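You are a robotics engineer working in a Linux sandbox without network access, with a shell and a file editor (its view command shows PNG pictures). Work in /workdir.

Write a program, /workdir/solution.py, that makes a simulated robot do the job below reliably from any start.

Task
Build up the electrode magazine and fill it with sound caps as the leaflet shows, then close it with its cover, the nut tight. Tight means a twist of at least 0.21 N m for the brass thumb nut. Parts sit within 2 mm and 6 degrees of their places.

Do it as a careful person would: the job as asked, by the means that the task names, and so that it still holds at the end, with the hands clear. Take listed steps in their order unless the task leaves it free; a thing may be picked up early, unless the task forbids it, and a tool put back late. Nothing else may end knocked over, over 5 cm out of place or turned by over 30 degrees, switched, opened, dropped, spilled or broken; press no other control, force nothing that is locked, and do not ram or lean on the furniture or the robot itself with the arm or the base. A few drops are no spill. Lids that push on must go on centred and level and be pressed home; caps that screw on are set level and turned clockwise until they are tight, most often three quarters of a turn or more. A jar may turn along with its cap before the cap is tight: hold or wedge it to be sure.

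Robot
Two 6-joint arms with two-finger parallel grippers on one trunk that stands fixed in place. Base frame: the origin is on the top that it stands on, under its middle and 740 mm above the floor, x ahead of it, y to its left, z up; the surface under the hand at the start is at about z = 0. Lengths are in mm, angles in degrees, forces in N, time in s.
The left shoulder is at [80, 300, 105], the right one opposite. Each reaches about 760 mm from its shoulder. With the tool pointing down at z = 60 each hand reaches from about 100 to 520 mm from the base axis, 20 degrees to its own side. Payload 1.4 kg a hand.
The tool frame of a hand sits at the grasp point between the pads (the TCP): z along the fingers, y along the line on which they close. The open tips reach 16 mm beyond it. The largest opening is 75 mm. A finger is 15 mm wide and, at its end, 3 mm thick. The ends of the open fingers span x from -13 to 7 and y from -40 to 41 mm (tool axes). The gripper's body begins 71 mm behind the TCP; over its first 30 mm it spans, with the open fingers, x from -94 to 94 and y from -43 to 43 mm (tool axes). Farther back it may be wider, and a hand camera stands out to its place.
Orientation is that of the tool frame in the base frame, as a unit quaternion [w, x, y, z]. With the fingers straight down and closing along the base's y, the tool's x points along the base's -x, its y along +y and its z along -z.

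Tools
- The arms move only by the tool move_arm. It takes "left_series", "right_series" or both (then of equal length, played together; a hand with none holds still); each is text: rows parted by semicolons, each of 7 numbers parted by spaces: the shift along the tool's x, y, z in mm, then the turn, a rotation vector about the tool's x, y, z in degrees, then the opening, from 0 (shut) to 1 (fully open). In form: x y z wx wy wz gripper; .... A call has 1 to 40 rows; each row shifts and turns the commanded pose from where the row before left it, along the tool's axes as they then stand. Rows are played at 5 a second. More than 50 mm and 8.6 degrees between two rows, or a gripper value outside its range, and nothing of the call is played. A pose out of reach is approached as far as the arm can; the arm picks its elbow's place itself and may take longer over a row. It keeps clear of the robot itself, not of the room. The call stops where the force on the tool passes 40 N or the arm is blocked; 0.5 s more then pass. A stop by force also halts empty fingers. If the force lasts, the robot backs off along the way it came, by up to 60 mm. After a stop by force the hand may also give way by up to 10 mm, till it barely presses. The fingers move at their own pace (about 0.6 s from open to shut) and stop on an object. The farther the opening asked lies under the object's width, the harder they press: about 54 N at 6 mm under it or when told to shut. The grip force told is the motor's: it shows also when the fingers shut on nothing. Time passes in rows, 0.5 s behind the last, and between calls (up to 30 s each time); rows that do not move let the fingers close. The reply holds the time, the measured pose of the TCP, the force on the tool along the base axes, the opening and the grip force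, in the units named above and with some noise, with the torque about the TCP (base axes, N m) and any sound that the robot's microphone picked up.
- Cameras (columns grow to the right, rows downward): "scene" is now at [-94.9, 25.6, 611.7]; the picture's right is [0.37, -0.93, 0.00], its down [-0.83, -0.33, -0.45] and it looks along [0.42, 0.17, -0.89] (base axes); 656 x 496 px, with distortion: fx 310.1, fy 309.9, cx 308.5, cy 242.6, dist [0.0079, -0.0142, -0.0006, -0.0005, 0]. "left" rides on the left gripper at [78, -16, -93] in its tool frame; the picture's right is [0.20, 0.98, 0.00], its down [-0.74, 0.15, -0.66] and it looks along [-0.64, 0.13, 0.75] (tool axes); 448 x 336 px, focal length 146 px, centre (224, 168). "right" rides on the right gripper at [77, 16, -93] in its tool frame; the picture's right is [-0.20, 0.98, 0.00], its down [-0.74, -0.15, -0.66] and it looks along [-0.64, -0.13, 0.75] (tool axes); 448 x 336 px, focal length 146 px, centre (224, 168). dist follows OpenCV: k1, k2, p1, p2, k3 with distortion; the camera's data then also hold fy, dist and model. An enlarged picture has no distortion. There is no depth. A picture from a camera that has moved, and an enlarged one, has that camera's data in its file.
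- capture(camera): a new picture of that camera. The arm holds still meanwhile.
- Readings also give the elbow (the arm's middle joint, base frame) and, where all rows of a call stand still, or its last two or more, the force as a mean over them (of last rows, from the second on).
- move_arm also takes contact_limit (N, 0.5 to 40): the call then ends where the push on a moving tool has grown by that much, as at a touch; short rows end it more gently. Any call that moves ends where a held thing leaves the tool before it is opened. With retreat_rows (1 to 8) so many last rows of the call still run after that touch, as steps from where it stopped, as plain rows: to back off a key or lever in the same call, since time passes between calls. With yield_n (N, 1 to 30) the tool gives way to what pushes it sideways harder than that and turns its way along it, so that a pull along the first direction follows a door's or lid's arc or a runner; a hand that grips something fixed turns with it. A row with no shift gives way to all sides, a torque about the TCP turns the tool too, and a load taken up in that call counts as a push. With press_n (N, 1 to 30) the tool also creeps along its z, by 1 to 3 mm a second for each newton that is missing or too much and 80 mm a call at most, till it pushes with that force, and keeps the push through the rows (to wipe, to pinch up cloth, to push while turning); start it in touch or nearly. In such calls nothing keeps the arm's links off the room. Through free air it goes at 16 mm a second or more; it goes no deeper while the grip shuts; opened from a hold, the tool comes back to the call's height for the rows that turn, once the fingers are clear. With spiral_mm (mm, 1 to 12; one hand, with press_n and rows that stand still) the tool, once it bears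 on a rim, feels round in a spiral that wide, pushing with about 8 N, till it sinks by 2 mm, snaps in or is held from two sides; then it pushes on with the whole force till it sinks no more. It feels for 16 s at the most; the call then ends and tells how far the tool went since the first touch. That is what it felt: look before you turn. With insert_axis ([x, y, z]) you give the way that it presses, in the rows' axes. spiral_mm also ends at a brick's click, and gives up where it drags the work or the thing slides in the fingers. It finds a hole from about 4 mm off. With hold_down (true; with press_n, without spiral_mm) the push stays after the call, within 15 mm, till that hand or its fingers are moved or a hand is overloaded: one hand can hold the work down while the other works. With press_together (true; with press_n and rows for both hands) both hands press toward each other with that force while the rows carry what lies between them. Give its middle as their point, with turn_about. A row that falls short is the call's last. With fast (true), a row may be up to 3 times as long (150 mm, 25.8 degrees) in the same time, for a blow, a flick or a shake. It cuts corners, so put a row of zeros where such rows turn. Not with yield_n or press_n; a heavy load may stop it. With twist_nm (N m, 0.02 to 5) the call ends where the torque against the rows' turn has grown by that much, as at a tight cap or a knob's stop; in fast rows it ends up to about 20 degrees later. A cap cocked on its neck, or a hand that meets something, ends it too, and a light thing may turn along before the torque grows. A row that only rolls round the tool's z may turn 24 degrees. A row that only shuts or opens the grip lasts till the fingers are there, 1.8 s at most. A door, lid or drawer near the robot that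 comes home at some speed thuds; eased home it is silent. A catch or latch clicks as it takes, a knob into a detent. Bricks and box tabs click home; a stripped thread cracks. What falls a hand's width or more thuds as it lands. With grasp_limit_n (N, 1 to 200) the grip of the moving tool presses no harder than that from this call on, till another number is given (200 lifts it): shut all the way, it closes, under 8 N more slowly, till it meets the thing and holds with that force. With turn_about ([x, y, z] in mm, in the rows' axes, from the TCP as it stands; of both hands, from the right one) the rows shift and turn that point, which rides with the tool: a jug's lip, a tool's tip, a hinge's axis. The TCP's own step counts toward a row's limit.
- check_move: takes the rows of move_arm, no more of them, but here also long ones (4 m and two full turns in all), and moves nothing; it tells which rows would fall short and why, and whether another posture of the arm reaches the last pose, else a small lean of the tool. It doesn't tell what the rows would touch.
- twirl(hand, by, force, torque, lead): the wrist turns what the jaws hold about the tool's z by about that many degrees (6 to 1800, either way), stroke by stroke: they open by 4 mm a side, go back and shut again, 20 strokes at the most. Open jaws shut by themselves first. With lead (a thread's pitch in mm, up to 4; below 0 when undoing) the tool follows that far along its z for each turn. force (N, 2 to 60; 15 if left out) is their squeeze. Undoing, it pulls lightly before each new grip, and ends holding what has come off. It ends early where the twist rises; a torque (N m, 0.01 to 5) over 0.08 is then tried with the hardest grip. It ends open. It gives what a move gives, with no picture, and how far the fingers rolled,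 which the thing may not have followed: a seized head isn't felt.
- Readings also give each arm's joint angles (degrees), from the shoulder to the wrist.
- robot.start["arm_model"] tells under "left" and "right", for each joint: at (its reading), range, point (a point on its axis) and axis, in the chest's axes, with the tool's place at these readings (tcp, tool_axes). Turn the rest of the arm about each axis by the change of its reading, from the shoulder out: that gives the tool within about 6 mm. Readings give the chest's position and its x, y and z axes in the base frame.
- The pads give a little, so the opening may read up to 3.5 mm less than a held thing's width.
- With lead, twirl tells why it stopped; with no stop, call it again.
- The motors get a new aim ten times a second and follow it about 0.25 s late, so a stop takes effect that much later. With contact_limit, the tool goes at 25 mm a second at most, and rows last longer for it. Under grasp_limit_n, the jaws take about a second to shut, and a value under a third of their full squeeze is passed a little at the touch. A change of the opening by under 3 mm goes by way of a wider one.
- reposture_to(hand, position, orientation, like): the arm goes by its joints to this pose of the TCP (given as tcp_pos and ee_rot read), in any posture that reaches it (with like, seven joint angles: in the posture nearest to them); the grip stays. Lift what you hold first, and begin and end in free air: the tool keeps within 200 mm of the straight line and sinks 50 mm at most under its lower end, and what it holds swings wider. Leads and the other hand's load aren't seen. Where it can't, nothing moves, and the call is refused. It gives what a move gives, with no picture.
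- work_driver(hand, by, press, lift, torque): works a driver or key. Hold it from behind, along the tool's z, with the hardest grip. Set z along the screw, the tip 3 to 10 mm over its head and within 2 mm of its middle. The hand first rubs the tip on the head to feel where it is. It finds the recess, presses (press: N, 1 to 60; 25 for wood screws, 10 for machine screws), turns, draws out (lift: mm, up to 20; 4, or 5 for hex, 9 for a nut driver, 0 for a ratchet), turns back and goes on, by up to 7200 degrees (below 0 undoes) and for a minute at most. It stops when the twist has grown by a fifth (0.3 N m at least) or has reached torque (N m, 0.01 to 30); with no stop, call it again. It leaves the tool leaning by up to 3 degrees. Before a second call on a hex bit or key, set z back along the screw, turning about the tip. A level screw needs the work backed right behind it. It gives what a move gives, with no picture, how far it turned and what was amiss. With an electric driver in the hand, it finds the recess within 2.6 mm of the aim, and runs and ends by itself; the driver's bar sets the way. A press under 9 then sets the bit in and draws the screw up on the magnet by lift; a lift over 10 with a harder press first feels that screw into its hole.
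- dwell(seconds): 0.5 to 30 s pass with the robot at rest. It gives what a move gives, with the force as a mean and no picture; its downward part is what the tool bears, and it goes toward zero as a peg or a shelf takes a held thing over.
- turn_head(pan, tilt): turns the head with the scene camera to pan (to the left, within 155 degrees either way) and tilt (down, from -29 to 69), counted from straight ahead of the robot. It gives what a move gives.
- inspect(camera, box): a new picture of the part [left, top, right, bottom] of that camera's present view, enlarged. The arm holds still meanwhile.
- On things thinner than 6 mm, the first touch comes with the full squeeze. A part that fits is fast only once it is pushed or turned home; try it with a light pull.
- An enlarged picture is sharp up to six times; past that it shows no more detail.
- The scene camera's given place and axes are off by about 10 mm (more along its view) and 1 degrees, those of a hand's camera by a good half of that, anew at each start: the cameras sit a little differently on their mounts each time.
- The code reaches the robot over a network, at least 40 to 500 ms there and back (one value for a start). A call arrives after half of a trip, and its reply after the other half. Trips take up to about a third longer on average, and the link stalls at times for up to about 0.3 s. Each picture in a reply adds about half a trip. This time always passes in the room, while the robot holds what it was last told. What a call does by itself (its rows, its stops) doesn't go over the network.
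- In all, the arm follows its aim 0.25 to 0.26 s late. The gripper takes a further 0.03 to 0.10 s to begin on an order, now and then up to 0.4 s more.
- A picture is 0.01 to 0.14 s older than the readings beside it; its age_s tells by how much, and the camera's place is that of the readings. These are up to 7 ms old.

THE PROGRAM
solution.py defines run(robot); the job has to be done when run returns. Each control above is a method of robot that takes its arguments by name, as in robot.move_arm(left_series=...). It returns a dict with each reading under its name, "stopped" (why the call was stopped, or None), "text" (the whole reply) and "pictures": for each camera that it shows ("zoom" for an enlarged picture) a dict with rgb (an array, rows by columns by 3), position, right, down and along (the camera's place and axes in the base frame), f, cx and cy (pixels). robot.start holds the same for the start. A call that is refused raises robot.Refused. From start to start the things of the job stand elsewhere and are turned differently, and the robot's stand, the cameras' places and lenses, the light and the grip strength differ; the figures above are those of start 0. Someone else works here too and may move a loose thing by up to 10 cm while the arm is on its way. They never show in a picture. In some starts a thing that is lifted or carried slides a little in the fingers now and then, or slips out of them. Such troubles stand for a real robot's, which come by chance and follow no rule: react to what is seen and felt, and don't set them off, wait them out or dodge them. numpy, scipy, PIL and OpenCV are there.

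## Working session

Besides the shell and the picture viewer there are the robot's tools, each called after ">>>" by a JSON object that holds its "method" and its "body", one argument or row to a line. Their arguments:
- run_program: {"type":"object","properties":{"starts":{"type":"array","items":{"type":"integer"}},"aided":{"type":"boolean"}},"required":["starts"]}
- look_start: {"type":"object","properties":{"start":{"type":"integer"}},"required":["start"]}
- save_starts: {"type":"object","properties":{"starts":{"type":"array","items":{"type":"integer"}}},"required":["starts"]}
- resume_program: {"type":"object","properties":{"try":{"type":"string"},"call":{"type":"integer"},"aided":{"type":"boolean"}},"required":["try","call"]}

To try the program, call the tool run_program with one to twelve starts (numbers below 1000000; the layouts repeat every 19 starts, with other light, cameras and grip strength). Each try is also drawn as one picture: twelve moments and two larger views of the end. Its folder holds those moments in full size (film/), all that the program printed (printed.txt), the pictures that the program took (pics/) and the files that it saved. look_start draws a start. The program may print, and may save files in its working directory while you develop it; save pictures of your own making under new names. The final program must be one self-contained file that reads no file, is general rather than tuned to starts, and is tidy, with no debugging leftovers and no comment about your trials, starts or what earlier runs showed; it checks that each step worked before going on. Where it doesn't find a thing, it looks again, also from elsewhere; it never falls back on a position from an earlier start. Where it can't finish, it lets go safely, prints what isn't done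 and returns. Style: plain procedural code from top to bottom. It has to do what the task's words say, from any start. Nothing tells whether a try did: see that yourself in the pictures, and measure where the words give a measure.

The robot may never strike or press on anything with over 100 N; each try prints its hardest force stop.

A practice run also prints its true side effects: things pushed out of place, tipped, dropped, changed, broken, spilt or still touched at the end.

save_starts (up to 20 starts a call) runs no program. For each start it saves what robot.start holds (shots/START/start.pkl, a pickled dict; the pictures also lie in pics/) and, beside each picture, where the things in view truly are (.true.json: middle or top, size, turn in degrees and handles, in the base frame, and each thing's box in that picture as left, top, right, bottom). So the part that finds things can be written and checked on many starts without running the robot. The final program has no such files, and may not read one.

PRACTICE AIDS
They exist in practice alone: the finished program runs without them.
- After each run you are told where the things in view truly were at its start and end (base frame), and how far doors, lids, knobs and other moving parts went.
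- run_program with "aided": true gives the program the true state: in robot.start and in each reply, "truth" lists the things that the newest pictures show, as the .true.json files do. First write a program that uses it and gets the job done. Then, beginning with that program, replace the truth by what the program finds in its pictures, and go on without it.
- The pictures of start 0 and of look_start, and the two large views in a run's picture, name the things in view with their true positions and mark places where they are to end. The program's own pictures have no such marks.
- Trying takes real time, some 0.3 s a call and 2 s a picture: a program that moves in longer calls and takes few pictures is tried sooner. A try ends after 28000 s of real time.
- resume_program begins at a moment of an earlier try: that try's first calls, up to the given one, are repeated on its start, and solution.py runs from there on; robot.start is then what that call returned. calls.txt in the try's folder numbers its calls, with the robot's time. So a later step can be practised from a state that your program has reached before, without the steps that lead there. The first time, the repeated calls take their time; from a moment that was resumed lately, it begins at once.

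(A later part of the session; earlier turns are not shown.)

```bash
cd /workdir; cat src/p7_survey.py
```

```text
# ---------------------------------------------------------------------------------------------
# Surveying the work top with the head camera
# ---------------------------------------------------------------------------------------------

TILE = 290.0
TILE_ROWS = ((35, (580, 290, 0)), (-35, (-290, -580)))
TILE_COLUMNS = (70, 360, 650)
HUES = {"red": (3.2, 1.15), "copper": (1.72, 1.75), "nut": (1.26, 1.95), "silver": (1.03, 1.0)}


def face(job, point):
    """Turn the head to the side of a point; returns a whole picture that it took from there."""
    pan = TILE_ROWS[int(point[1] < -TILE / 2)][0]
    if pan != job.pan:
        job.robot.turn_head(pan=pan, tilt=55)
        forget(job, "head")
    if pan not in job.wides:
        box = [0, 0, *job.lenses["scene"].size.astype(int).tolist()]
        job.wides[pan] = make_view(job.robot.inspect(camera="scene", box=box)["pictures"]["zoom"], "scene")
    job.pan, job.head = pan, job.wides[pan].told
    return job.wides[pan]


def from_above(job, view, points):
    return sample(view.image, pixels(view, place(np.linalg.inv(camera_pose(view, job.errors)), points)))


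def at_height(eye, points, height):
    """Where the rays from eye through points pass a height."""
    return eye + (points - eye) * (height - eye[2]) / (points[..., 2:] - eye[2])


def colour_at(view, pose, points):
    return np.median(sample(view.image, pixels(view, place(pose, points))), 0)


def on_the_top(pose, across, about):
    """Covariance of a thing that stands flat: so many mm across the top, so many degrees about z."""
    return spread_about(pose, shift(*pose[:3, 3]), [across, across, 0.2, 0.05, 0.05, about])


def guess_housing(job, view):
    """Pose, up to quarter turns, of the dark square plate with its bright dish."""
    bright = from_above(job, view, MAP_POINTS + 8 * UP).max(2)
    dark = np.clip(2.2 - 3 * bright / np.median(bright[170:420, 250:550]), 0, 1) * (bright > 0)
    around = np.dstack([*np.mgrid[-60:61, -60:61] * MAP_STEP, np.zeros((121, 121))])
    guesses = []
    for yaw in DEG * np.arange(0, 90, 7.5):
        square = np.abs(place(turn(2, -yaw), around)).max(2)
        corners, dish, border = (part / part.sum() for part in (
            (square < 88) & (length(around) > 92), length(around) < 55, np.abs(square - 107) < 8))
        scores = cv2.filter2D(dark, -1, corners - dish - border)
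        guesses.append((scores.max(), yaw, MAP_POINTS.reshape(-1, 3)[scores.argmax()]))
    _, yaw, centre = max(guesses, key=lambda guess: guess[0])
    return shift(*centre) @ turn(2, yaw)


def find_housing(job, wide):
    """Find the housing, or check the head camera against it once it is known."""
    def labelled(fit):
        red, green, blue = colour_at(view, fit.pose, segment((82, -50, 8), (82, 50, 8), 30)[:, :3])
        return min(red, green) > 1.4 * blue + 10

    guess = job.fixed["housing"] if job.fixed else guess_housing(job, wide)
    view = snap(job, "scene", place(guess, PLATE_CORNERS * 1.25))
    if job.fixed:
        return find(job, view, "housing", None, 0.4, labelled)
    for quarter in range(4):
        job.fixed["housing"] = guess @ turn(2, quarter * np.pi / 2)
        forget(job, "housing", spread=np.diag((POSE_UNITS * [25, 25, 0.01, 0.01, 0.01, 4]) ** 2))
        if find(job, view, "housing", None, 0.5, labelled, tries=12000):
            return
    job.fixed.clear()


def robot_shadow(job, eye):
    """Mask of the map's cells that the robot hides from eye."""
    mask = patch([(0, 0), (-400, 260), (-400, -260)], 30) | patch([(0, 0)], 62)
    for hand, arm in job.arms.items():
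        mask |= patch(SHOULDER[hand] + [(x, y, 0) for x in (-36, 36) for y in (-100, 100)], 8)
        hand_centres = place(tool_pose(job, hand), hand_balls(hand, arm.opening)[[0, 34, 35, 69, 70, 72, 79, -1], :3])
        for centre in np.vstack([link_balls(hand, arm.q), hand_centres]):
            ball = centre + 50 * np.vstack([circle(1, 0, 8)[:, :3], UP, -UP])
            mask |= patch(at_height(eye, np.minimum(ball, [np.inf, np.inf, eye[2] - 90]), 0))
    return mask


def largest_part(mask):
    labels, _ = ndimage.label(mask)
    return mask & (labels == np.argmax(np.append(0, np.bincount(labels.ravel())[1:])))


def opened(mask, radius):
    return distance_to(distance_to(~mask) > radius) <= radius


def map_ground(job, top, known, hidden):
    """From the top's picture: the tray, and all that is not plain top, which is taken to be tall."""
    job.top_colour = np.median(top[170:420, 200:600].reshape(-1, 3), 0)
    ratio = cv2.GaussianBlur(top / job.top_colour, (0, 0), 0.8)
    bright = ratio.mean(2) + 1e-6
    tint = ratio / bright[..., None] - 1
    plain = (length(tint) < 0.09) & (np.abs(bright - 0.9) < 0.4) & (np.hypot(*np.gradient(bright)) < 0.028 * bright)
    blue = largest_part(opened((tint[..., 2] - tint[..., 0] > 0.45) & patch([(350, 0)], 620) & ~known, 8))
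    job.floor, tray = np.zeros(plain.shape), np.zeros(plain.shape, bool)
    if blue.sum() > 2500:
        tray = patch(cv2.boxPoints(cv2.minAreaRect(MAP_POINTS[blue][:, :2].astype(np.float32))))
        job.floor[tray] = TRAY_FLOOR
    job.plain = largest_part(opened(plain, 7))
    free = job.plain | (distance_to(tray | known | hidden) < 8)
    tall = opened(~free, 26) | (~ndimage.binary_fill_holes(free) & opened(~free, 10)) | (hidden & (job.ground == TALL))
    job.ground = np.where(tall, TALL, TRAY_RIM * (tray & (distance_to(~tray) < 7)))


def round_places(top, count):
    """Centres of the best circles of the carrier's and the cover's size in the top's picture."""
    view = make_view(dict(rgb=top, position=UP, right=[1, 0, 0], down=[0, 1, 0], along=UP, f=1, cx=0, cy=0), None)
    x, y = np.mgrid[-42:43, -42:43] * MAP_STEP + 1e-6
    ring = np.exp(-(np.hypot(x, y) - 73.5) ** 2 / 8) / (x ** 2 + y ** 2)
    scores = sum(cv2.filter2D(view.field[..., k], -1, ring * part) for k, part in enumerate((y ** 2 - x ** 2, 2 * x * y)))
    peaks = (scores == ndimage.maximum_filter(scores, 31)) & (scores > 0.35 * (ring * (x ** 2 + y ** 2)).sum())
    return MAP_POINTS[peaks][np.argsort(-scores[peaks])[:count]]


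def ring_colours(view, pose):
    return np.array([colour_at(view, pose, circle(11.2, centre, 12)[:, :3]) for centre in RING_CENTRES])


def find_carrier(job, view, centre, doubt):
    """The carrier lying flat near a place, turned so that its x axis points at the red ring."""
    def coloured(fit):
        colours = ring_colours(view, fit.pose)
        redness = np.log((colours[:, 0] + 5) / (colours[:, 2] + 5))
        fit.red = np.argmax(redness)
        blue = np.roll(redness, -fit.red) < np.median(redness) - 0.3
        return np.sum(blue != (np.array(RING_KINDS) == "silver")) <= 1

    poses = [shift(*centre) @ turn(2, yaw) for yaw in RING_ANGLES[1] * np.arange(3) / 3]
    fit = find(job, view, "carrier", [(pose, on_the_top(pose, doubt, 4)) for pose in poses], 0.4, coloured)
    return fit and fit.found @ turn(2, RING_ANGLES[fit.red])


def find_discs(job, top):
    """The carrier and the cover, as far as they lie on the top."""
    things = []
    for centre in round_places(top, 5):
        if length(centre - job.fixed["housing"][:3, 3]) < 120:
            continue
        colour = np.median(top[patch([centre], 45)], 0) / np.median(top[patch([centre], 110) & ~patch([centre], 80)], 0)
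        kind = "carrier" if colour.mean() < 0.6 else "cover"
        if kind in [thing.kind for thing in things + job.seated]:
            continue
        face(job, centre)
        view = snap(job, "scene", circle(95, centre, 12)[:, :3])
        if kind == "carrier":
            pose = find_carrier(job, view, centre, 7)
        else:
            fit = find(job, view, kind, [(shift(*centre), on_the_top(shift(*centre), 5, 0.01))], 0.5)
            pose = fit and fit.found
        if pose is not None:
            things.append(SimpleNamespace(kind=kind, pose=pose, support=1.0))
    return things


def resting_poses(job, kind, eye, point, doubt=3.0):
    """The ways in which a small part seen at a point may rest, with covariances: upright first."""
    floor = job.floor[cells(point)]
    upright = shift(*at_height(eye, point, floor + 11) - 11 * UP)
    guesses = [(upright, on_the_top(upright, doubt, 0.01))]
    for yaw in DEG * np.arange(0, 360 * (kind in RING_KINDS), 30):
        centre = shift(*at_height(eye, point, floor + 8.5)) @ turn(2, yaw)
        pose = centre @ turn(1, np.pi / 2) @ shift(z=-11)
        guesses.append((pose, spread_about(pose, centre, [doubt, doubt, 1, 0.01, 7, 10])))
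    return guesses


def kind_by_colour(job, view, pose):
    """What the colour tells of a small part that has this pose before the camera."""
    inside = np.vstack([circle(4.5, height * UP, 8)[:, :3] for height in (5, 8, 11, 14, 17)])
    colours = sample(view.image, pixels(view, place(pose, inside))) + 4
    colour = np.median(colours[np.argsort(colours[:, 2] / colours[:, 0])[:16]], 0)
    kind = min(HUES, key=lambda kind: length(np.log(colour[:2] / colour[1:] / HUES[kind])))
    dark = np.median(colours[:, 1]) < (0.5 if view.camera == "scene" else 0.3) * job.top_colour[1]
    return "burnt" if dark and colour[0] < 1.35 * colour[1] else kind


def find_resting(job, view, kind, eye, point, least, doubt=3.0):
    """Fit a small part that was seen from eye at a point. It is upright unless lying fits far better."""
    guesses = resting_poses(job, kind, eye, point, doubt)
    guesses = [guesses[0] + (0.1,)] + [guess + (0.0,) for guess in guesses[1:]]
    return find(job, view, kind, guesses, least, lambda fit: kind_by_colour(job, view, fit.pose) == kind,
                tries=int(100 * doubt))


def likely_spots(job, view, centre):
    """Rows of a score and a point near centre where the edges look like a small part's outline."""
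    camera = camera_pose(view, job.errors)
    to_camera = np.linalg.inv(camera)
    box = pixels(view, place(to_camera, circle(125, centre + 11 * UP, 16)[:, :3]))
    low, high = np.maximum(box.min(0), 0).astype(int), np.maximum(box.max(0), 0).astype(int)
    field = view.field[low[1]:high[1], low[0]:high[0]]
    if field.size < 2000:
        return np.zeros((0, 4))
    field, scores = cv2.GaussianBlur(field, (0, 0), 0.7), []
    for kind, count in (("copper", 7), ("silver", 1), ("nut", 1)):
        for pose, _ in resting_poses(job, kind, camera[:3, 3], centre + 11 * UP)[:count]:
            rows = outline_of(kind, place(np.linalg.inv(pose), [camera[:3, 3]])[0])
            spots, normals = projected(view, rows, to_camera @ pose)
            spots = np.round(spots - pixels(view, place(to_camera, [centre + 11 * UP]))).astype(int)
            half = np.abs(spots).max()
            kernel = np.zeros((2 * half + 1, 2 * half + 1, 2), np.float32)
            np.add.at(kernel, tuple(half + spots.T[::-1]), doubled(normals) / len(rows))
            scores.append(sum(cv2.filter2D(field[..., k], -1, kernel[..., k], borderType=0) for k in (0, 1)))
    scores = np.max(scores, 0)
    down, across = np.nonzero((scores == ndimage.maximum_filter(scores, 15)) & (scores > 0.25))
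    rays = np.column_stack([(np.column_stack([across, down]) + low - view.centre) / view.focal, np.ones(len(down))])
    points = at_height(camera[:3, 3], place(camera, rays), 11)
    return np.column_stack([scores[down, across], points])[np.abs(points - centre)[:, :2].max(1) < TILE / 4 + 4]


def wanted(job, kind):
    """How many parts of a kind are still to be put in."""
    return (*RING_KINDS, "carrier", "cover", "nut").count(kind) - [thing.kind for thing in job.seated].count(kind)


def find_small_parts(job, tiles, allowed):
    def taken(point):
        return any(length((point - middle(thing))[:2]) < STEPS[thing.kind][0][0] + 5 for thing in things)

    spots = [(*spot, view) for centre, view in tiles for corner in circle(TILE / 8 ** 0.5, centre, 4)[:, :3]
             if allowed[patch([corner], TILE / 3)].any() for spot in likely_spots(job, view, corner)]
    things, closer_looks = [], 0
    for score, *point, view in sorted(spots, key=lambda spot: -spot[0]):
        point, camera = np.array(point), camera_pose(view, job.errors)
        kind = kind_by_colour(job, view, np.linalg.inv(camera) @ shift(*point - 11 * UP))
        missing = sum(thing.kind == kind and thing.support > 0.5 for thing in things) < wanted(job, kind)
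        if not allowed[cells(point)] or taken(point) or (score < 0.4 and not missing):
            continue
        forget(job, "view")
        fit = find_resting(job, view, kind, camera[:3, 3], point, 0.2)
        if fit and fit.support < 0.55 and missing and closer_looks < 25:
            closer_looks += 1
            face(job, point)
            fit = find_resting(job, snap(job, "scene", [point]), kind, camera[:3, 3], point, 0.2)
        thing = fit and SimpleNamespace(kind=kind, pose=fit.found, support=fit.support)
        if thing and not taken(middle(thing)):
            things.append(thing)
    things.sort(key=lambda thing: -thing.support)
    return [thing for index, thing in enumerate(things) if thing.support > 0.45
            or sum(other.kind == thing.kind for other in things[:index]) < wanted(job, thing.kind)]


def survey(job):
    """Map the work top and find the loose parts. Returns False if the housing is not found."""
    first, job.wides, tiles = not job.fixed, {}, []
    for _, rows in TILE_ROWS:
        find_housing(job, face(job, (0, rows[0])))
        tiles += [(centre, snap(job, "scene", circle(TILE * 0.83, centre, 4)[:, :3], margin=0))
                  for centre in np.array([(x, y, 0.0) for y in rows for x in TILE_COLUMNS])]
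    if not job.fixed:
        return False
    if first:
        anchor(job, "housing")
    forget(job, "head")
    top = np.zeros(MAP_POINTS.shape, np.float32)
    nearest = np.argmin([length(MAP_POINTS - centre) for centre, _ in tiles], 0)
    for index, (_, view) in enumerate(tiles):
        top[nearest == index] = from_above(job, view, MAP_POINTS[nearest == index])
    job.loose = find_discs(job, top)
    known = patch(place(job.fixed["housing"], PLATE_CORNERS), 2)
    for thing in job.loose:
        known |= patch([thing.pose[:3, 3]], 76)
    shadows = [robot_shadow(job, wide.told[:3, 3]) for wide in job.wides.values()]
    hidden = np.where(MAP_POINTS[..., 1] > -TILE / 2, *shadows)
    map_ground(job, top, known, hidden)
    job.loose += find_small_parts(job, tiles, (distance_to(job.plain | (job.floor > 0)) < 28) & ~known
                                  & (distance_to(~hidden) < 8))
    for thing in job.loose:
        job.ground[patch([middle(thing)], 30) & (job.ground == TALL) & (thing.support > 0.6)] = 0
    return True
```

```bash
cd /workdir; cat src/p8_plan.py src/p9_handle.py
```

```text
# ---------------------------------------------------------------------------------------------
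# Planning. A hold is the pose of a part in the tool's frame.
# ---------------------------------------------------------------------------------------------

WIDTH = {"copper": 16, "silver": 16, "red": 19, "nut": 32, "cover": 32, "carrier": 36}
GRIP_HEIGHT = {"copper": 7, "silver": 7, "red": 11.5, "nut": 7.5, "cover": 6, "carrier": 12}
ENTRY = {"copper": 9, "silver": 9, "red": 9, "nut": 11, "cover": 27, "carrier": 52}
PAD = np.array([0.0, 0.0, 11.0])
GRASP_GAP, RELEASE_GAP, HOVER = 13, 8, 45
TILTS = [(tilt, 0) for tilt in (0, -10, -20, -30, 8, 16, 24, 31, 37, 42, 46, 50)]
FAR_TILTS = [(tilt, side * roll) for side in (-1, 1)
             for tilt, roll in ((52, 8), (54, 14), (56, 20), (58, 26), (61, 32), (64, 39), (68, 47))]


def lifted(hand, poses, rise):
    """Tool poses raised straight up, or, far out, swung up about the shoulder."""
    out = poses[..., :3, 3] - SHOULDER[hand]
    reach = length(out[..., :2])
    pivot = shift(*SHOULDER[hand]) @ turn(2, heading(out)) @ shift(*LINKS[1])
    swung = pivot @ turn(1, -rise / reach) @ np.linalg.inv(pivot) @ poses
    return np.where(np.asarray(reach > 490)[..., None, None], swung, shift(z=rise) @ poses)


def pose_costs(job, hand, poses, opening, rises):
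    """How awkward each tool pose and the way up from it are; infinite if they can't be done."""
    balls = hand_balls(hand, opening)
    costs, good = np.full(len(poses), np.inf), np.arange(len(poses))
    room, gap = np.full((2, len(poses)), np.inf)
    for rise in rises[::-1]:
        tools = lifted(hand, poses[good], rise)
        q = rough_joints(job, hand, tools)
        room[good] = np.minimum(room[good], joint_room(q) / DEG)
        reached = room[good] > 1.5
        good, q, centres = good[reached], q[reached], place(tools[reached], balls[:, :3])
        above = ground_gap(job, centres, balls[:, 3] + 2 * (balls[:, 3] > 10))
        gap[good] = np.min([gap[good], clearance(job, centres, balls[:, 3] + 3 * (balls[:, 3] > 10)), 3 * above,
                            clearance(job, link_balls(hand, q)[:, 5:], 48)], 0)
        good = good[gap[good] > 0.5]
    costs[good] = 20 / (room[good] + 3) + 16 / (gap[good] + 0.5)
    return costs


def squared_hold(hold, kind):
    """A hold as the shut fingers make it: centred between the pads and in line with them."""
    upright = turn(1, np.arctan2(hold[0, 2], hold[2, 2]))
    if kind == "carrier":
        upright = upright @ turn(2, heading((np.linalg.inv(upright) @ hold)[:3, 0]))
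    return shift(*place(hold, [12 * UP])[0] * [1, 0, 1]) @ upright @ shift(z=-12)


def grasp_poses(hand, thing):
    """Tool poses in which a part might be gripped, with a cost of each."""
    kind, pose = thing.kind, thing.pose
    if is_lying(pose):
        yaws, tilts = heading(pose[:3, 2]) + np.array([0, np.pi]), [(tilt, 0) for tilt in range(-35, 51, 5)]
        centre = place(pose, [(16 if kind == "red" else 9.5) * UP])[0]
        lowest = centre[2] - 5
    else:
        yaws = heading(pose[:3, 3] - SHOULDER[hand]) + DEG * np.arange(0, 360, 10)
        tilts = TILTS + FAR_TILTS * (kind != "carrier")
        centre, lowest = pose[:3, 3], pose[2, 3] + GRIP_HEIGHT[kind]
    yaw, tilt, roll = np.array([(yaw, *DEG * np.array(pair)) for yaw in yaws for pair in tilts]).T
    tools = tool_turn(yaw, tilt, roll)
    tips = np.vstack([finger_points(FINGER_HULLS[0][:4], WIDTH[kind] + GRASP_GAP, side) for side in (-1, 1)])
    tools[:, :2, 3] = centre[:2] - tools[:, :2, :3] @ PAD
    tools[:, 2, 3] = lowest - place(tools, tips)[..., 2].min(1) - np.minimum(12 * np.abs(roll), 4 - (kind == "cover") * 3)
    return tools, (tilt / (25 * DEG)) ** 2 * (not is_lying(pose)) + np.abs(roll) / (2 * DEG)


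def seat_options(job, hand, kind, hold, seat):
    """Poses of a part on its seat that the hand can bring about, with their costs."""
    if abs(np.arctan2(hold[0, 2], -hold[2, 2])) > (4 if kind == "nut" else 33) * DEG:
        return seat[None], np.array([np.inf])
    goals = seat @ turn(2, DEG * np.arange(0, 1 if kind == "carrier" else 360, 15))
    tools = goals @ np.linalg.inv(hold)
    costs = pose_costs(job, hand, tools, WIDTH[kind] + RELEASE_GAP, (2, 15, ENTRY[kind] + 18))
    return goals, costs + np.nan_to_num(rough_joints(job, hand, tools)[:, 5]) ** 2


def free_spots(job, thing, server):
    """Places on the plain top where a part may be set down, with a cost of each."""
    gaps = np.min([distance_to(~job.plain), *job.room.values()], 0) - STEPS[thing.kind][0][0]
    points, gaps = MAP_POINTS[::12, ::12].reshape(-1, 3), gaps[::12, ::12].ravel()
    reach = length((points - SHOULDER[server])[:, :2])
    costs = (100 / np.clip(gaps, 1, 70) + np.maximum(np.abs(reach - 310) - 80, 0) / 12
             + length(points - job.fixed["housing"][:3, 3]) / 300)
    usable = (gaps > 12) & (points[:, 0] > 90) & (length(points - thing.pose[:3, 3] * [1, 1, 0]) > 60 * (not is_lying(thing.pose)))
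    return points[usable], costs[usable]


def relay_options(job, hand, thing, hold, spots):
    """Poses in which a held part can be set down on its foot, upright or nearly, with their costs."""
    points, spot_costs = spots
    spot_costs = spot_costs + np.maximum(length((points - SHOULDER[hand])[:, :2]) - 560, 0) / 10
    best = np.argsort(spot_costs)[:120:6]
    leans = [0] if thing.kind == "carrier" else [0, -8, 8, -15, 15, -21, 21]
    index, yaw, tip = (grid.ravel() for grid in np.meshgrid(best, DEG * np.arange(0, 360, 20), DEG * np.array(leans)))
    goals = turn(2, yaw) @ turn(1, tip)
    goals[:, :3, 3] = points[index] + np.outer(STEPS[thing.kind][0][0] * np.abs(np.sin(tip)), UP)
    tilts = np.pi - lean(goals @ np.linalg.inv(hold))
    costs = spot_costs[index] + (tip / (7 * DEG)) ** 2
    possible = tilts < 53 * DEG
    goals, costs = goals[possible], costs[possible]
    return goals, costs + pose_costs(job, hand, goals @ np.linalg.inv(hold), WIDTH[thing.kind] + RELEASE_GAP, (0, HOVER))


def plan_grasp(job, thing, seat):
    """The hand and tool pose with which to take a part: for its seat if possible, else for a relay."""
    map_room(job, thing)
    server = min(SIDE, key=lambda hand: length(seat[:3, 3] - SHOULDER[hand]))
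    spots, grasps, plans = free_spots(job, thing, server), [], []
    for hand in SIDE:
        tools, costs = grasp_poses(hand, thing)
        costs += pose_costs(job, hand, tools, WIDTH[thing.kind] + GRASP_GAP, (0, 15, HOVER))
        costs += [5 * sum(length(step_between(tool, failed) / POSE_UNITS) < 25 for failed in job.failed_grasps)
                  for tool in tools]
        grasps += [(costs[index], hand, tools[index]) for index in np.flatnonzero(costs < np.inf)]
    tried = set()
    for cost, hand, tool in sorted(grasps, key=lambda grasp: grasp[0]):
        hold = squared_hold(np.linalg.inv(tool) @ thing.pose, thing.kind)
        alike = (hand, *np.round(hold[:3, :3], 2).ravel())
        if alike in tried or (plans and cost > min(plan[0] for plan in plans)):
            continue
        tried.add(alike)
        onward = seat_options(job, hand, thing.kind, hold, seat)[1].min()
        if onward == np.inf and len(spots[0]) and (not plans or cost + 14 < min(plan[0] for plan in plans)):
            onward = 12 + relay_options(job, hand, thing, hold, spots)[1].min(initial=np.inf)
        if onward < np.inf:
            plans.append((cost + onward + 1.5 * (hand != server), hand, tool))
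    return min(plans, key=lambda plan: plan[0])[1:] if plans else None


def held_balls(job, hand):
    arm = job.arms[hand]
    if arm.part is None:
        return np.zeros((0, 4))
    radius = STEPS[arm.part.kind][0][0]
    rim = np.vstack([circle(share * (radius - 6), 6 * UP, 16)[:, :3] for share in (0.5, 1)])
    return np.column_stack([place(hold_of(job, hand), rim), np.full(len(rim), 7)])


def hold_of(job, hand):
    return camera_mount(job, hand) @ job.arms[hand].seen


def path_gap(job, hand, path):
    """The least gap to things along a path of joint readings, counted larger near its ends."""
    arm = job.arms[hand]
    q = np.vstack([np.linspace(a, b, 30) for a, b in zip([arm.q] + path, path)])
    tools = true_tool(hand, job.errors, q, np.array([0, 9, 5.5, 0.7, 0, 0]), 0)
    balls = np.vstack([hand_balls(hand, max(arm.opening, arm.grip * FULL_OPENING)), held_balls(job, hand)])
    centres = place(tools, balls[:, :3])
    gaps = np.min([clearance(job, centres, balls[:, 3]), ground_gap(job, centres, balls[:, 3]),
                   clearance(job, link_balls(hand, q)[:, 5:], 48)], 0)
    from_ends = np.minimum(*(length(tools[:, :3, 3] - tools[end, :3, 3]) for end in (0, -1)))
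    return (gaps + np.maximum(16 - from_ends / 2, 0)).min()


def raised_joints(hand, q, rise):
    reach = length((forward(hand, q)[:3, 3] - SHOULDER[hand])[:2])
    return q - rise / max(reach, 250) * np.eye(6)[1]


def folded_joints(q):
    return FOLDED + q * [1, 0, 0, 0, 0, 0]


def travel(job, hand, goal, opening=None):
    """Go to joint readings by the simplest way that keeps clear of things."""
    q = job.arms[hand].q
    paths = [[goal]] + [[raised_joints(hand, q, rise), raised_joints(hand, goal, rise), goal] for rise in (45, 90)]
    paths += [[raised_joints(hand, q, 60), folded_joints(q), folded_joints(goal), raised_joints(hand, goal, 60), goal]]
    if job.arms[hand].parked:
        paths = [paths[-1][1:]]
    job.arms[hand].parked = False
    gaps = [min(path_gap(job, hand, path), 18) - 0.1 * index for index, path in enumerate(paths)]
    return follow(job, hand, paths[int(np.argmax(gaps))], opening, rest=2)


def park(job, hand):
    arm = job.arms[hand]
    if not arm.parked:
        goal = PARKED * [SIDE[hand], 1, 1, 1, 1, 1]
        arm.parked = follow(job, hand, [raised_joints(hand, arm.q, 60), folded_joints(arm.q), folded_joints(goal), goal])
    return arm.parked


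# ---------------------------------------------------------------------------------------------
# Looking with a hand's camera, picking up, setting down and putting in
# ---------------------------------------------------------------------------------------------

def body_points(kind, pose):
    """Points round a part, each step of it in its own array."""
    bottoms = [0] + [top for _, top in STEPS[kind]]
    return [place(pose, np.vstack([circle(radius, height * UP, 20)[:, :3] for height in (bottom, top)]))
            for (radius, top), bottom in zip(STEPS[kind], bottoms)]


def look(job, hand, points, margin=8):
    view = snap(job, hand, points, margin)
    hide_gripper(job, view)
    return view


def look_at_magazine(job, hand, view=None, tries=3000):
    """Measure where the hand is against the housing, or against the carrier once that is in."""
    arm = job.arms[hand]
    name = "carrier" if "carrier" in job.fixed else "housing"
    extent = circle(72, 8 * UP, 16)[:, :3] if name == "carrier" else np.vstack([PLATE_CORNERS, SPINDLE_TOP * UP])
    view = view or look(job, hand, place(job.fixed[name], extent), 8 if arm.known else 40)
    to_camera = np.linalg.inv(camera_pose(view, job.errors))
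    in_front = [(thing.kind, to_camera @ thing.pose) for thing in job.seated if thing.kind in RING_KINDS]
    for kind, pose in in_front:
        hide(view, place(pose, np.vstack([circle(STEPS[kind][0][0], z * UP, 12)[:, :3] for z in (9, 21)])), 2)
    if arm.part is not None:
        for points in body_points(arm.part.kind, arm.seen)[arm.part.kind == "cover":]:
            hide(view, points)
    return find(job, view, name, None, 0.35, tries=tries)


def calibrate(job, hand):
    """Learn an arm's errors from its fingers and from views of the magazine out of unlike postures."""
    arm, centre = job.arms[hand], job.fixed["housing"][:3, 3] + 25 * UP
    yaw, tilt, roll, distance = (grid.ravel() for grid in np.meshgrid(
        heading(centre - SHOULDER[hand]) + DEG * np.arange(-60, 61, 20), DEG * np.arange(-10, 46, 11),
        DEG * np.array([-50, 0, 50]), (210, 260, 330)))
    tools = tool_turn(yaw, tilt, roll)
    tools[:, :3, 3] = centre - tools[:, :3, :3] @ MOUNT[hand][:3, 3] - distance[:, None] * (tools[:, :3, :3] @ [-0.24, 0, 0.97])
    map_room(job)
    balls, q = hand_balls(hand, FULL_OPENING), rough_joints(job, hand, tools)
    usable = (joint_room(q) > 6 * DEG) & (clearance(job, place(tools, balls[:, :3]), balls[:, 3]) > 45)
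    q, distance = q[usable], distance[usable]
    worth, seen = -np.abs(q[:, 4:]).sum(1) - np.abs(distance - 260) / 100, []
    for _ in range(10):
        goal = q[np.argmax(worth)]
        if not travel(job, hand, goal, FULL_OPENING):
            return False
        if not seen:
            find_fingers(job, snap(job, hand, place(tool_pose(job, hand), open_fingers_outline(FULL_OPENING)[:, :3]), 10))
        seen.append((goal, look_at_magazine(job, hand, tries=3000 if arm.known else 15000) is not None))
        arm.known = sum(found for _, found in seen) >= 2
        if sum(found for _, found in seen) >= 6:
            break
        worth = np.min([length((q - other) * [2, 2, 2, 1, 1, 0.6]) for other, _ in seen], 0) - distance / 400
    return arm.known


def look_at_part(job, hand, thing, doubt):
    """Measure a loose part anew. With a large doubt, whether it stands or lies is asked anew too."""
    view = look(job, hand, np.vstack(body_points(thing.kind, thing.pose) + [middle(thing) + 3 * doubt * np.array(
        [[1, 1, 0], [1, -1, 0], [-1, 1, 0], [-1, -1, 0]])]))
    if thing.kind in RING_KINDS and doubt > 2:
        fit = find_resting(job, view, thing.kind, job.head[:3, 3], middle(thing), 0.35, doubt)
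    else:
        spread = on_the_top(thing.pose, doubt, 1.5 if thing.kind == "carrier" else 0.01)
        if is_lying(thing.pose):
            centre = shift(*middle(thing)) @ turn(2, heading(thing.pose[:3, 2]))
            spread = spread_about(thing.pose, centre, [doubt, doubt, 0.7, 0.01, 4, 4])
        fit = find(job, view, thing.kind, [(thing.pose, spread)], 0.35,
                   lambda fit: thing.kind not in HUES or kind_by_colour(job, view, fit.pose) == thing.kind)
    if fit:
        thing.pose = fit.found
    return fit


def look_at_held(job, hand, doubt=1.0):
    """Measure how the held part sits before the hand's camera."""
    arm, hold = job.arms[hand], hold_of(job, hand)
    kind = arm.part.kind
    view = look(job, hand, np.vstack(body_points(kind, tool_pose(job, hand) @ hold)), 6)
    sigmas = np.array([1.3, 0.5, 1.3, 0.7, 2.5, 0.7]) * doubt
    spread = spread_about(hold, shift(*PAD), sigmas)
    fits = search(view, lambda eye: outline_of(kind, eye), [(arm.seen, spread, 0)])
    if fits and fits[0].support > 0.3:
        arm.seen = fits[0].pose
    return fits[0] if fits and fits[0].support > 0.3 else None


def is_holding(job, hand):
    arm = job.arms[hand]
    return -4.5 < arm.opening - WIDTH[arm.part.kind] < 5


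def move_tool(job, hand, pose, rises, opening=None, stride=15.0):
    """Move through a tool pose raised by each of some heights."""
    path = [exact_joints(job, hand, lifted(hand, pose, rise)) for rise in rises]
    return joint_room(np.array(path)).min() > -2 * DEG and follow(job, hand, path, opening, stride, 2, True)


def pick(job, hand, thing, grasp):
    """Take a part with a planned tool pose. Tells 'held', 'moved' (plan anew) or 'lost'."""
    arm, planned, opening = job.arms[hand], thing.pose, WIDTH[thing.kind] + GRASP_GAP
    if not travel(job, hand, rough_joints(job, hand, lifted(hand, grasp, HOVER)), opening + 20):
        return "lost"
    if not look_at_part(job, hand, thing, 6):
        return "lost"
    if is_lying(planned) != is_lying(thing.pose) or np.abs(planned - thing.pose)[:3, 2].max() > 0.3:
        return "moved"
    if length((planned - thing.pose)[:3, 3]) > 12:
        return "moved"
    for rises in ((30, 16), (8, 0), (0,), (0,)):
        twist = heading(thing.pose[:3, 2]) - heading(planned[:3, 2]) if is_lying(planned) else 0.0
        tool = shift(*place(thing.pose, [10 * UP])[0]) @ turn(2, twist) @ shift(*-place(planned, [10 * UP])[0]) @ grasp
        miss = step_between(tool, tool_pose(job, hand))[:3]
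        if np.all(np.abs(miss) < [1.5, 2.5, 1.5]):
            break
        if not move_tool(job, hand, tool, rises, opening) or not look_at_part(job, hand, thing, 2):
            move_tool(job, hand, tool, (HOVER,))
            return "lost"
    arm.part = thing
    arm.seen = np.linalg.inv(camera_mount(job, hand)) @ squared_hold(np.linalg.inv(tool_pose(job, hand)) @ thing.pose, thing.kind)
    job.loose.remove(thing)
    follow(job, hand, [], 0.0, rest=2)
    if is_holding(job, hand) and move_tool(job, hand, tool, (12, HOVER)) and is_holding(job, hand):
        if look_at_held(job, hand, 1.5):
            return "held"
    return "lost"


def let_go(job, hand, rise=HOVER):
    arm = job.arms[hand]
    opening = WIDTH[arm.part.kind] + RELEASE_GAP
    follow(job, hand, [], opening, rest=2)
    arm.part = None
    return move_tool(job, hand, tool_pose(job, hand), (12, 25, rise))


def set_down(job, hand, seat):
    """Set the held part on a free place from where it is easier to take."""
    arm = job.arms[hand]
    thing, hold = arm.part, hold_of(job, hand)
    server = min(SIDE, key=lambda hand: length(seat[:3, 3] - SHOULDER[hand]))
    if thing.kind != "carrier":
        hold = hold @ turn(2, -heading(hold[1, :3]) + np.pi / 2).T
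    goals, costs = relay_options(job, hand, thing, hold, free_spots(job, thing, server))
    if not np.isfinite(costs).any():
        return False
    goal = goals[np.argmin(costs)]
    tool = goal @ np.linalg.inv(hold)
    if not (travel(job, hand, rough_joints(job, hand, lifted(hand, tool, HOVER)))
            and move_tool(job, hand, tool, (20, 8, -0.5))):
        return False
    thing.pose = shift(*goal[:2, 3]) @ turn(2, heading(goal[:3, 0]))
    job.loose.append(thing)
    return let_go(job, hand)


def put_in(job, hand, goal_of):
    """Lower the held part into its seat and let go of it there."""
    arm = job.arms[hand]
    kind = arm.part.kind
    entry, short = ENTRY[kind], 3.0 if kind in ("copper", "silver") else 0.0

    def tool():
        return goal_of() @ np.linalg.inv(hold_of(job, hand))

    def miss():
        return (tool_pose(job, hand) @ hold_of(job, hand) - goal_of())[:3, 3]

    if not travel(job, hand, rough_joints(job, hand, lifted(hand, tool(), entry + 18))):
        return False
    for attempt in range(4):
        look_at_magazine(job, hand)
        if not look_at_held(job, hand):
            return False
        move_tool(job, hand, tool(), (entry + 9, entry + 3))
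        look_at_magazine(job, hand)
        job.note("entry", miss())
        move_tool(job, hand, tool(), np.linspace(entry, short, 2 + entry // 15), stride=5 if entry < 15 else 9)
        look_at_magazine(job, hand)
        look_at_held(job, hand)
        job.note("down", miss())
        if miss()[2] < short + 3:
            return True
        move_tool(job, hand, tool(), (entry + 12,))
    return False
```

```bash
cd /workdir; cat lib.py build.sh; ls dev; cat dev/exp8.py; cat tab.py; cat replay.py
```

```text
import glob,pickle,json,time,sys
for f in sorted(glob.glob('/workdir/src/p*.py')): exec(compile(open(f).read(),f,'exec'))
np.set_printoptions(precision=2,suppress=True,linewidth=200)
def loadpic(path):
    c=json.load(open(path+'.json'))
    for k in ('position','right','down','along'): c[k]=np.array(c[k])
    c['rgb']=cv2.imread(path+'.png')[:,:,::-1].copy();return c
def dots(im,uv,col=(0,255,0),scale=1,r=12):
    for u,v in uv:
        if abs(u)<5000 and abs(v)<5000: cv2.circle(im,(int((u+.5)*scale*16-8),int((v+.5)*scale*16-8)),r,col,-1,cv2.LINE_AA,4)
def big(rgb,scale=1): return cv2.resize(np.ascontiguousarray(rgb[:,:,::-1]).astype(np.uint8),None,fx=scale,fy=scale,interpolation=cv2.INTER_CUBIC)
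def grid(ims,cols,path='/workdir/pics/a.png'):
    h=max(i.shape[0] for i in ims);w=max(i.shape[1] for i in ims);ims=[np.pad(i,((0,h-i.shape[0]),(0,w-i.shape[1]),(0,0))) for i in ims]
    while len(ims)%cols: ims.append(0*ims[0])
    cv2.imwrite(path,np.vstack([np.hstack(ims[i:i+cols]) for i in range(0,len(ims),cols)]))
#!/bin/bash
cd /workdir; cat src/p*.py "$@" > solution.py; python3 -m py_compile solution.py; date
exp1.py
exp2.py
exp3.py
exp4.py
exp5.py
exp6.py
exp7.py
exp8.py
kin.py
vis.py
import pickle
FOLDED = DEG * np.array([0, -14, 102, 82, 0, 0])
PARKED = DEG * np.array([135, 18, 72, 78, 0, 0])
def run(robot):
    job=new_job(robot);log=dict(wide=[],tiles=[],truth=[])
    for hand in SIDE:
        q=job.arms[hand].q; e=np.eye(6)[0]; P=PARKED*[SIDE[hand],1,1,1,1,1]
        ok=follow(job,hand,[FOLDED+e*q[0],FOLDED+e*P[0],P])
        if not ok: print('stopped',hand)
    real=robot.inspect
    def insp(**k):
        r=real(**k);log['truth']+=r.get('truth',[]);log['last']=r['pictures']['zoom'];return r
    job.robot=SimpleNamespace(inspect=insp)
    for pan,ys in ((35,(580,290,0)),(-35,(-290,-580))):
        robot.turn_head(pan=pan,tilt=55)
        insp(camera='scene',box=[0,0,656,496]);log['wide'].append(log['last']);job.head=make_view(log['last'],'scene').told
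        for y in ys:
            for x in (85,375,665):
                snap(job,'scene',[(x+a,y+b,0) for a in (-170,170) for b in (-170,170)],margin=0);log['tiles'].append(((x,y),log['last']))
    log['start']={k:v for k,v in robot.start.items() if k not in ('truth',)}
    pickle.dump(log,open('log.pkl','wb'))
import json,pickle,numpy as np
short={'black cap carrier':'CAR','red end stop':'RED','domed copper cap':'cu','pointed silver cap':'ag','clear magazine cover':'COV','brass thumb nut':'NUT','burnt welding cap':'burnt','blue cap tray':'TRAY','leaflet':'LEAF'}
def things(i):
    T={}
    for c in ('scene','left','right'):
        for t in json.load(open(f'/workdir/shots/{i}/pics/000_{c}.true.json'))['things']:
            T[(t['name'],tuple(t['centre']))]=t
    return list(T.values())
if __name__=='__main__':
  for i in range(19):
    s=pickle.load(open(f'/workdir/shots/{i}/start.pkl','rb'))
    print('==',i,'L',s['left_tcp_pos'],'R',s['right_tcp_pos'],s['head pan, tilt'],s['pictures']['scene']['position'],s['pictures']['scene']['f'],s['pictures']['left']['f'])
    print('  '+'; '.join(f"{short.get(t['name'],t['name'])} {int(t['centre'][0])},{int(t['centre'][1])},{int(t['centre'][2])}"+(f" y{int(t['yaw'])}" if t['name'] in('black cap carrier','leaflet','blue cap tray') or t['tilt'] else '')+(f" TILT{t['tilt']}" if t['tilt'] else '') for t in sorted(things(i),key=lambda t:t['name'])))
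class Replay:
    """Emulates the scene camera from the tiles of a recorded survey."""
    def __init__(s,L): s.L=L;s.start=L['start'];s.k=0
    def turn_head(s,pan,tilt): s.k=int(pan<0);return dict(s.start,stopped=None)
    def inspect(s,camera,box):
        w=s.L['wide'][s.k]
        if box==[0,0,656,496]: return dict(pictures=dict(zoom=w))
        z=656/(box[2]-box[0]);p=dict(w,f=w['f']*z,cx=(w['cx']-box[0])*z,cy=(w['cy']-box[1])*z)
        T=[t for _,t in (s.L['tiles'][:9],s.L['tiles'][9:])[s.k]]
        for t in T:
            if abs(t['f']/p['f']-1)<.08 and abs(t['cx']/t['f']-p['cx']/p['f'])<.05 and abs(t['cy']/t['f']-p['cy']/p['f'])<.05: return dict(pictures=dict(zoom=t))
        v,u=np.mgrid[:496,:656].astype(np.float32);im=np.zeros((496,656,3),np.uint8)
        for t in [w]+sorted(T,key=lambda t:t['f']):
            a=(u-p['cx'])/p['f']*t['f']+t['cx'];b=(v-p['cy'])/p['f']*t['f']+t['cy'];m=(a>1)&(b>1)&(a<t['rgb'].shape[1]-2)&(b<t['rgb'].shape[0]-2)
            im[m]=cv2.remap(t['rgb'],a.astype(np.float32),b.astype(np.float32),cv2.INTER_CUBIC)[m]
        return dict(pictures=dict(zoom=dict(p,rgb=im)))
SHORT={'black cap carrier':'carrier','red end stop':'red','domed copper cap':'copper','pointed silver cap':'silver','clear magazine cover':'cover','brass thumb nut':'nut','burnt welding cap':'burnt'}
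def truths(T): return list({(t['name'],tuple(t['centre'])):dict(t,kind=SHORT[t['name']]) for t in T if t['name'] in SHORT}.values())
```

View /workdir/start0/pics/000_scene.png

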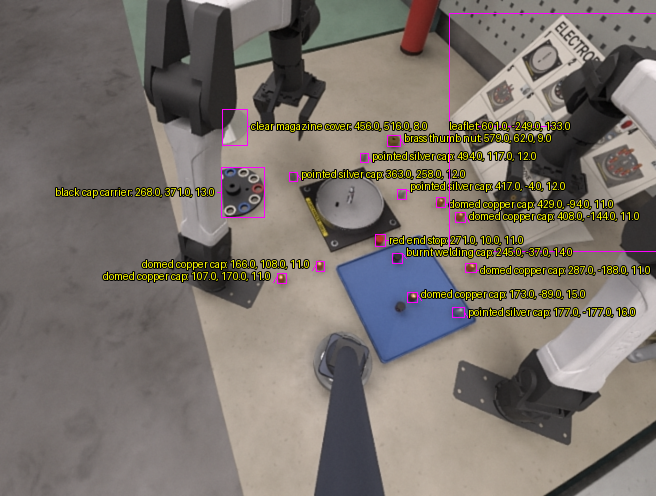

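```bash
cd /workdir; python3 tab.py; ls runs; ls runs/014_start0; cat shots/0/pics/000_scene.true.json | head -c 1500
```

```text
== 0 L [396.2, 291.8, 116.6] R [390.3, -219.1, 122.8] [21.5, 63.0] [-94.9  25.6 611.7] 310.1 146.3
  CAR 268,371,13 y29; NUT 579,62,9; burnt 245,-37,14; COV 456,516,8; cu 287,-188,11; cu 107,170,11; cu 408,-144,11; cu 429,-94,11; cu 173,-89,15; cu 166,108,11; LEAF 601,-249,133 y-149; ag 177,-177,16; ag 417,-4,12; ag 363,258,12; ag 494,117,12; RED 271,10,11
== 1 L [400.0, 291.9, 112.7] R [400.8, -292.5, 122.0] [-7.7, 54.8] [-79.8 -10.9 622.5] 288.4 146.3
  CAR 241,49,13 y-177; TRAY 275,-425,5 y-90; NUT 150,-258,9; burnt 299,-353,14; burnt 251,-449,14; COV 317,264,8; cu 117,-147,11; cu 474,-221,11; cu 344,-595,11; cu 436,-306,11; cu 425,-208,11; cu 413,-258,11; ag 207,-603,12; ag 299,-588,12; ag 184,-303,8 y-168 TILT90; RED 394,-143,11
== 2 L [399.3, 291.9, 115.7] R [187.7, -628.7, 116.1] [-16.9, 55.6] [-83.5 -23.2 621.4] 348.1 146.3
  CAR 179,-5,13 y3; TRAY 325,-475,5 y-90; NUT 393,-93,9; burnt 301,-499,14; COV 269,183,8; cu 470,-399,11; cu 472,-356,11; cu 391,-492,15; cu 510,-457,11; cu 281,-647,11; cu 334,-460,15; ag 198,-126,12; ag 385,-629,12; ag 460,-573,12; ag 449,-206,12; RED 161,-404,11
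== 3 L [398.5, 292.8, 114.7] R [187.5, -629.2, 116.0] [-11.0, 61.1] [-88.6 -13.9 614.1] 309.0 146.3
  CAR 228,52,13 y-48; TRAY 279,-441,5 y-89; NUT 474,-241,9; burnt 255,-465,14; COV 339,268,8; cu 64,-123,11; cu 412,-266,11; cu 211,-400,15; cu 426,-327,11; cu 223,-586,11; cu 165,-303,11; ag 305,-526,16; ag 191,-442,16; ag 418,-188,12; ag 463,-513,12; RED 118,-160,11
== 4 L [400.6, 292.3, 117.2] R [184.0, -525.3, 122.9] [-8.8, 58.8] [-85.1 -11.6 617. ] 356.2 146.3
  CAR 154,-177,13 y-53; NUT 547,-29,9; COV 271,182,8; cu 768,-151,11; cu 512,-109,11; cu 546,-301,15; cu 235,-273,11; cu 277,-210,11; cu 325,-322,11; LEAF 654,219,133 y-45; ag 652,-79,12; ag 680,-453,12; ag 527,-483,12; ag 280,-264,12; RED 543,-406,15; vacuum flask 375,530,127
== 5 L [399.4, 292.8, 114.7] R [187.2, -628.9, 116.5] [-15.4, 65.7] [-96.4 -17.5 608.5] 289.1 146.3
  CAR 168,-23,13 y-68; TRAY 305,-479,5 y-82; NUT 471,9,9; burnt 284,-507,14; burnt 319,-405,14; COV 292,218,8; cu 183,-209,11; cu 326,-550,15; cu 483,-376,11; cu 256,-470,15; cu 504,-133,11; ag 248,-398,16; ag 445,-434,12; ag 184,-658,12; ag 429,-319,12; RED 488,-274,11
== 6 L [400.2, 292.2, 114.7] R [400.3, -292.0, 122.4] [0.4, 60.3] [-8.410e+01  5.000e-01  6.113e+02] 344.5 146.3
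  CAR 154,-169,13 y-7; TRAY 566,-318,5 y-45; NUT 564,-66,9; burnt 532,-250,14; COV 142,145,8; cu 614,-107,11; cu 315,-336,11; cu 425,-421,11; cu 650,-161,11; cu 511,-383,15; cu 473,-40,11; ag 484,-88,12; ag 384,-304,12; ag 538,-323,16; ag 668,-346,16; RED 684,-238,11
== 7 L [399.9, 292.9, 114.9] R [398.5, -292.8, 122.5] [2.7, 56.9] [-81.8   3.7 619.6] 329.0 146.3
  CAR 113,148,13 y-132; TRAY 566,-318,5 y-45; NUT 520,-5,9; burnt 532,-250,14; COV 360,109,8; cu 266,-342,11; cu 498,-92,11; cu 707,-422,11; cu 231,-148,11; cu 536,-382,15; cu 363,-300,11; ag 646,-167,12; ag 457,-266,12 y30 TILT66; ag 287,-65,12; ag 623,-349,16; RED 555,-108,11
== 8 L [400.2, 292.2, 106.4] R [400.6, -293.1, 122.7] [-20.7, 61.8] [-92.8 -25.4 613.3] 338.5 146.3
  CAR 195,8,13 y4; TRAY 337,-489,5 y-86; NUT 507,-107,9; burnt 356,-416,14; burnt 314,-515,14; COV 452,173,8; cu 474,-193,11; cu 499,-248,11; cu 155,-453,11; cu 210,-277,11; cu 363,-556,15; ag 396,-452,16; ag 159,-558,12; ag 314,-117,12; ag 458,-362,8 y-54 TILT90; RED 439,-196,11
== 9 L [399.4, 292.4, 117.3] R [308.4, -293.0, 124.7] [10.5, 54.9] [-80.5  14.7 622.4] 315.4 146.3
  CAR 536,278,13 y-123; TRAY 212,-35,5 y-135; NUT 418,21,9; COV 754,378,8; cu 183,195,11; cu 544,113,11; cu 464,-43,11; cu 392,-63,11; cu 219,237,11; cu 260,91,8 y-32 TILT90; hand brush 297,-524,39; ag 167,-98,16; ag 123,-141,12; ag 99,131,12; ag 339,-126,12; RED 136,178,11
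== 10 L [398.4, 292.8, 114.7] R [400.9, -292.0, 122.4] [10.7, 55.0] [-80.6  15.1 622.3] 364.7 146.3
  CAR 357,370,13 y37; NUT 495,234,9; burnt 280,-2,14; COV 745,452,8; cu 72,-151,11; cu 438,43,11; cu 204,-129,15; cu 554,99,11; cu 401,-120,11; cu 484,71,11; hand brush 297,-524,39; ag 232,259,12; ag 296,277,12; ag 332,27,12; ag 192,42,16; RED 378,5,11
== 11 L [399.3, 292.6, 111.3] R [400.1, -292.3, 127.0] [25.9, 54.8] [-87.2  35.4 622.5] 353.6 146.3
  CAR 414,357,13 y42; NUT 596,90,9; COV 629,413,8; cu 280,210,11; cu 445,8,11; cu 414,-68,11; cu 104,50,11; cu 259,261,11; cu 519,9,11; hand brush 297,-524,39; LEAF 652,-80,133 y-128; ag 127,170,12; ag 250,111,12; ag 187,69,16; ag 380,-103,12; RED 455,-54,11
== 12 L [400.2, 291.6, 115.5] R [398.5, -293.3, 122.8] [9.4, 59.6] [-86.2  12.1 616. ] 340.0 146.3
  CAR 604,200,13 y-20; NUT 264,255,9; burnt 302,-2,14; COV 711,391,8; cu 467,69,8 y-138 TILT90; cu 311,-212,11; cu 178,250,11; cu 235,215,11; cu 182,156,11; cu 238,-164,15; hand brush 297,-524,39; ag -19,-78,12; ag 252,-53,16; ag 511,-25,12; ag 407,-73,12; RED 497,72,11
== 13 L [398.5, 292.9, 114.6] R [399.1, -292.9, 122.1] [-9.5, 60.7] [-87.9 -12.1 614.5] 336.2 146.3
  CAR 139,-34,13 y-175; TRAY 319,-495,5 y-90; NUT 436,27,9; burnt 344,-423,14; burnt 295,-519,14; COV 232,203,8; cu 492,-364,11; cu 468,-228,11; cu 296,-677,11; cu 293,-423,15; cu 435,-349,11; cu 484,-278,11; LEAF 648,-143,133 y-96; ag 326,-585,16; ag 229,-523,16; ag 483,-325,12
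== 14 L [399.2, 292.1, 117.3] R [307.2, -293.5, 124.9] [5.1, 59.3] [-85.1   6.6 616.4] 357.3 146.3
  CAR 377,326,13 y53; TRAY 177,-71,5 y-135; NUT 365,-45,9; burnt 245,-37,14; COV 672,332,8; cu 172,-169,15; cu 309,-207,11; cu 285,-258,11; cu 267,-195,11; cu 12,-146,11; cu 153,-13,15; ag 142,104,12; ag 461,178,12; ag 239,27,12; ag 502,94,12; RED 315,-133,11
== 15 L [399.6, 291.2, 115.5] R [400.3, -291.4, 122.6] [8.9, 52.8] [-77.6  12.9 625.4] 313.6 146.3
  CAR 380,367,13 y94; NUT 471,229,9; burnt 245,-37,14; COV 717,379,8; cu 218,-115,15; cu 209,178,11; cu 368,-53,11; cu 433,-92,11; cu 414,-6,11; cu 292,-17,11; hand brush 262,-559,39; ag 262,254,12; ag 336,-98,8 y-143 TILT90; ag 293,-153,12; ag 243,-218,12; RED 147,-144,15
== 16 L [307.5, 292.2, 127.2] R [399.6, -292.4, 122.5] [-5.3, 60.6] [-87.   -6.8 614.7] 313.9 146.3
  CAR 146,-147,13 y136; TRAY 566,-318,5 y-45; NUT 407,7,9; burnt 532,-250,14; burnt 566,-352,14; COV 238,126,8; cu 567,-82,11; cu 486,-351,15; cu 547,-44,11; cu 478,-514,11; cu 525,-96,11; ag 295,-347,12; ag 419,-281,12; ag 719,-181,12; ag 673,-207,12; RED 413,-369,11
== 17 L [399.2, 292.8, 117.0] R [307.4, -292.8, 124.6] [8.4, 55.2] [-80.4  11.7 622. ] 364.4 146.3
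  CAR 520,212,13 y-40; TRAY 177,-71,5 y-135; NUT 452,9,9; burnt 245,-37,14; COV 688,326,8; cu 131,229,11; cu 199,156,11; cu 410,-36,11; cu 311,-26,8 y145 TILT90; cu 382,-81,11; cu 136,-25,15; ag 214,-67,16; ag 178,120,12; ag 224,-129,16; ag 247,-235,12; RED 304,-187,11
== 18 L [398.4, 292.3, 113.5] R [387.9, -217.3, 128.4] [16.3, 55.2] [-82.8  22.7 621.9] 337.4 146.3
  CAR 415,375,13 y-13; NUT 476,30,9; burnt 280,-2,14; COV 621,233,8; cu 277,83,11; cu 327,-32,15; cu 120,1,15; cu 444,-1,11; cu 169,-93,15; cu 460,-78,11; LEAF 587,-227,133 y-153; ag 92,58,12; ag 343,14,12; ag 383,-99,12; ag 316,-130,12; RED 178,18,15
002_start1
003_start1
004_start1
005_start1
005_start3
005_start5
006_start1
006_start3
007_start1
008_start0
008_start1
008_start12
008_start15
008_start4
008_start7
008_start8
008_start9
009_start1
010_start1
010_start11
011_start1
011_start7
012_start1
012_start7
013_start1
013_start10
014_start0
014_start1
014_start10
014_start12
014_start2
014_start4
014_start6
014_start7
014_start8
014_start9
calls.txt
film
film.png
log.pkl
pics
printed.txt
solution.py
{"time_s": 0.0, "things": [{"name": "black cap carrier", "centre": [268.0, 371.0, 13.0], "size": [143.0, 143.0, 25.0], "yaw": 29.0, "tilt": 0, "foot_top_z": [0.0, 25.0], "box": [221, 167, 264, 217]}, {"name": "red end stop", "centre": [271.0, 10.0, 11.0], "size": [19.0, 19.0, 22.0], "yaw": -103.0, "tilt": 0, "foot_top_z": [0.0, 22.0], "box": [375, 234, 385, 246]}, {"name": "domed copper cap", "centre": [287.0, -188.0, 11.0], "size": [16.0, 16.0, 22.0], "yaw": 123.0, "tilt": 0, "foot_top_z": [0.0, 22.0], "box": [465, 263, 476, 272]}, {"name": "domed copper cap", "centre": [107.0, 170.0, 11.0], "size": [16.0, 16.0, 22.0], "yaw": -62.0, "tilt": 0, "foot_top_z": [0.0, 22.0], "box": [277, 273, 286, 283]}, {"name":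 "pointed silver cap", "centre": [177.0, -177.0, 16.0], "size": [16.0, 16.0, 23.0], "yaw": -168.0, "tilt": 0, "foot_top_z": [4.0, 27.0], "box": [452, 307, 464, 317]}, {"name": "domed copper cap", "centre": [408.0, -144.0, 11.0], "size": [16.0, 16.0, 22.0], "yaw": 32.0, "tilt": 0, "foot_top_z": [0.0, 22.0], "box": [455, 212, 465, 222]}, {"name": "pointed silver cap", "centre": [417.0, -4.0, 12.0], "size": [16.0, 16.0, 23.0], "yaw": -117.0, "tilt": 0, "foot_top_z": [0.0, 23.0], "box": [397, 189, 406, 199]}, {"name": "pointed silver cap", "centre": [363.0, 258.0, 12.0], "size": [16.0, 16.0, 23.0], "yaw": -144.0, "tilt": 0, "foot_top_z": [0.0, 23.0], "box": [289, 172, 297, 181]}, {"name": "domed copper cap", "centre": [429.0, -94.0, 11.0], "size": [16.0, 16.0, 22.0], "yaw": 9
```

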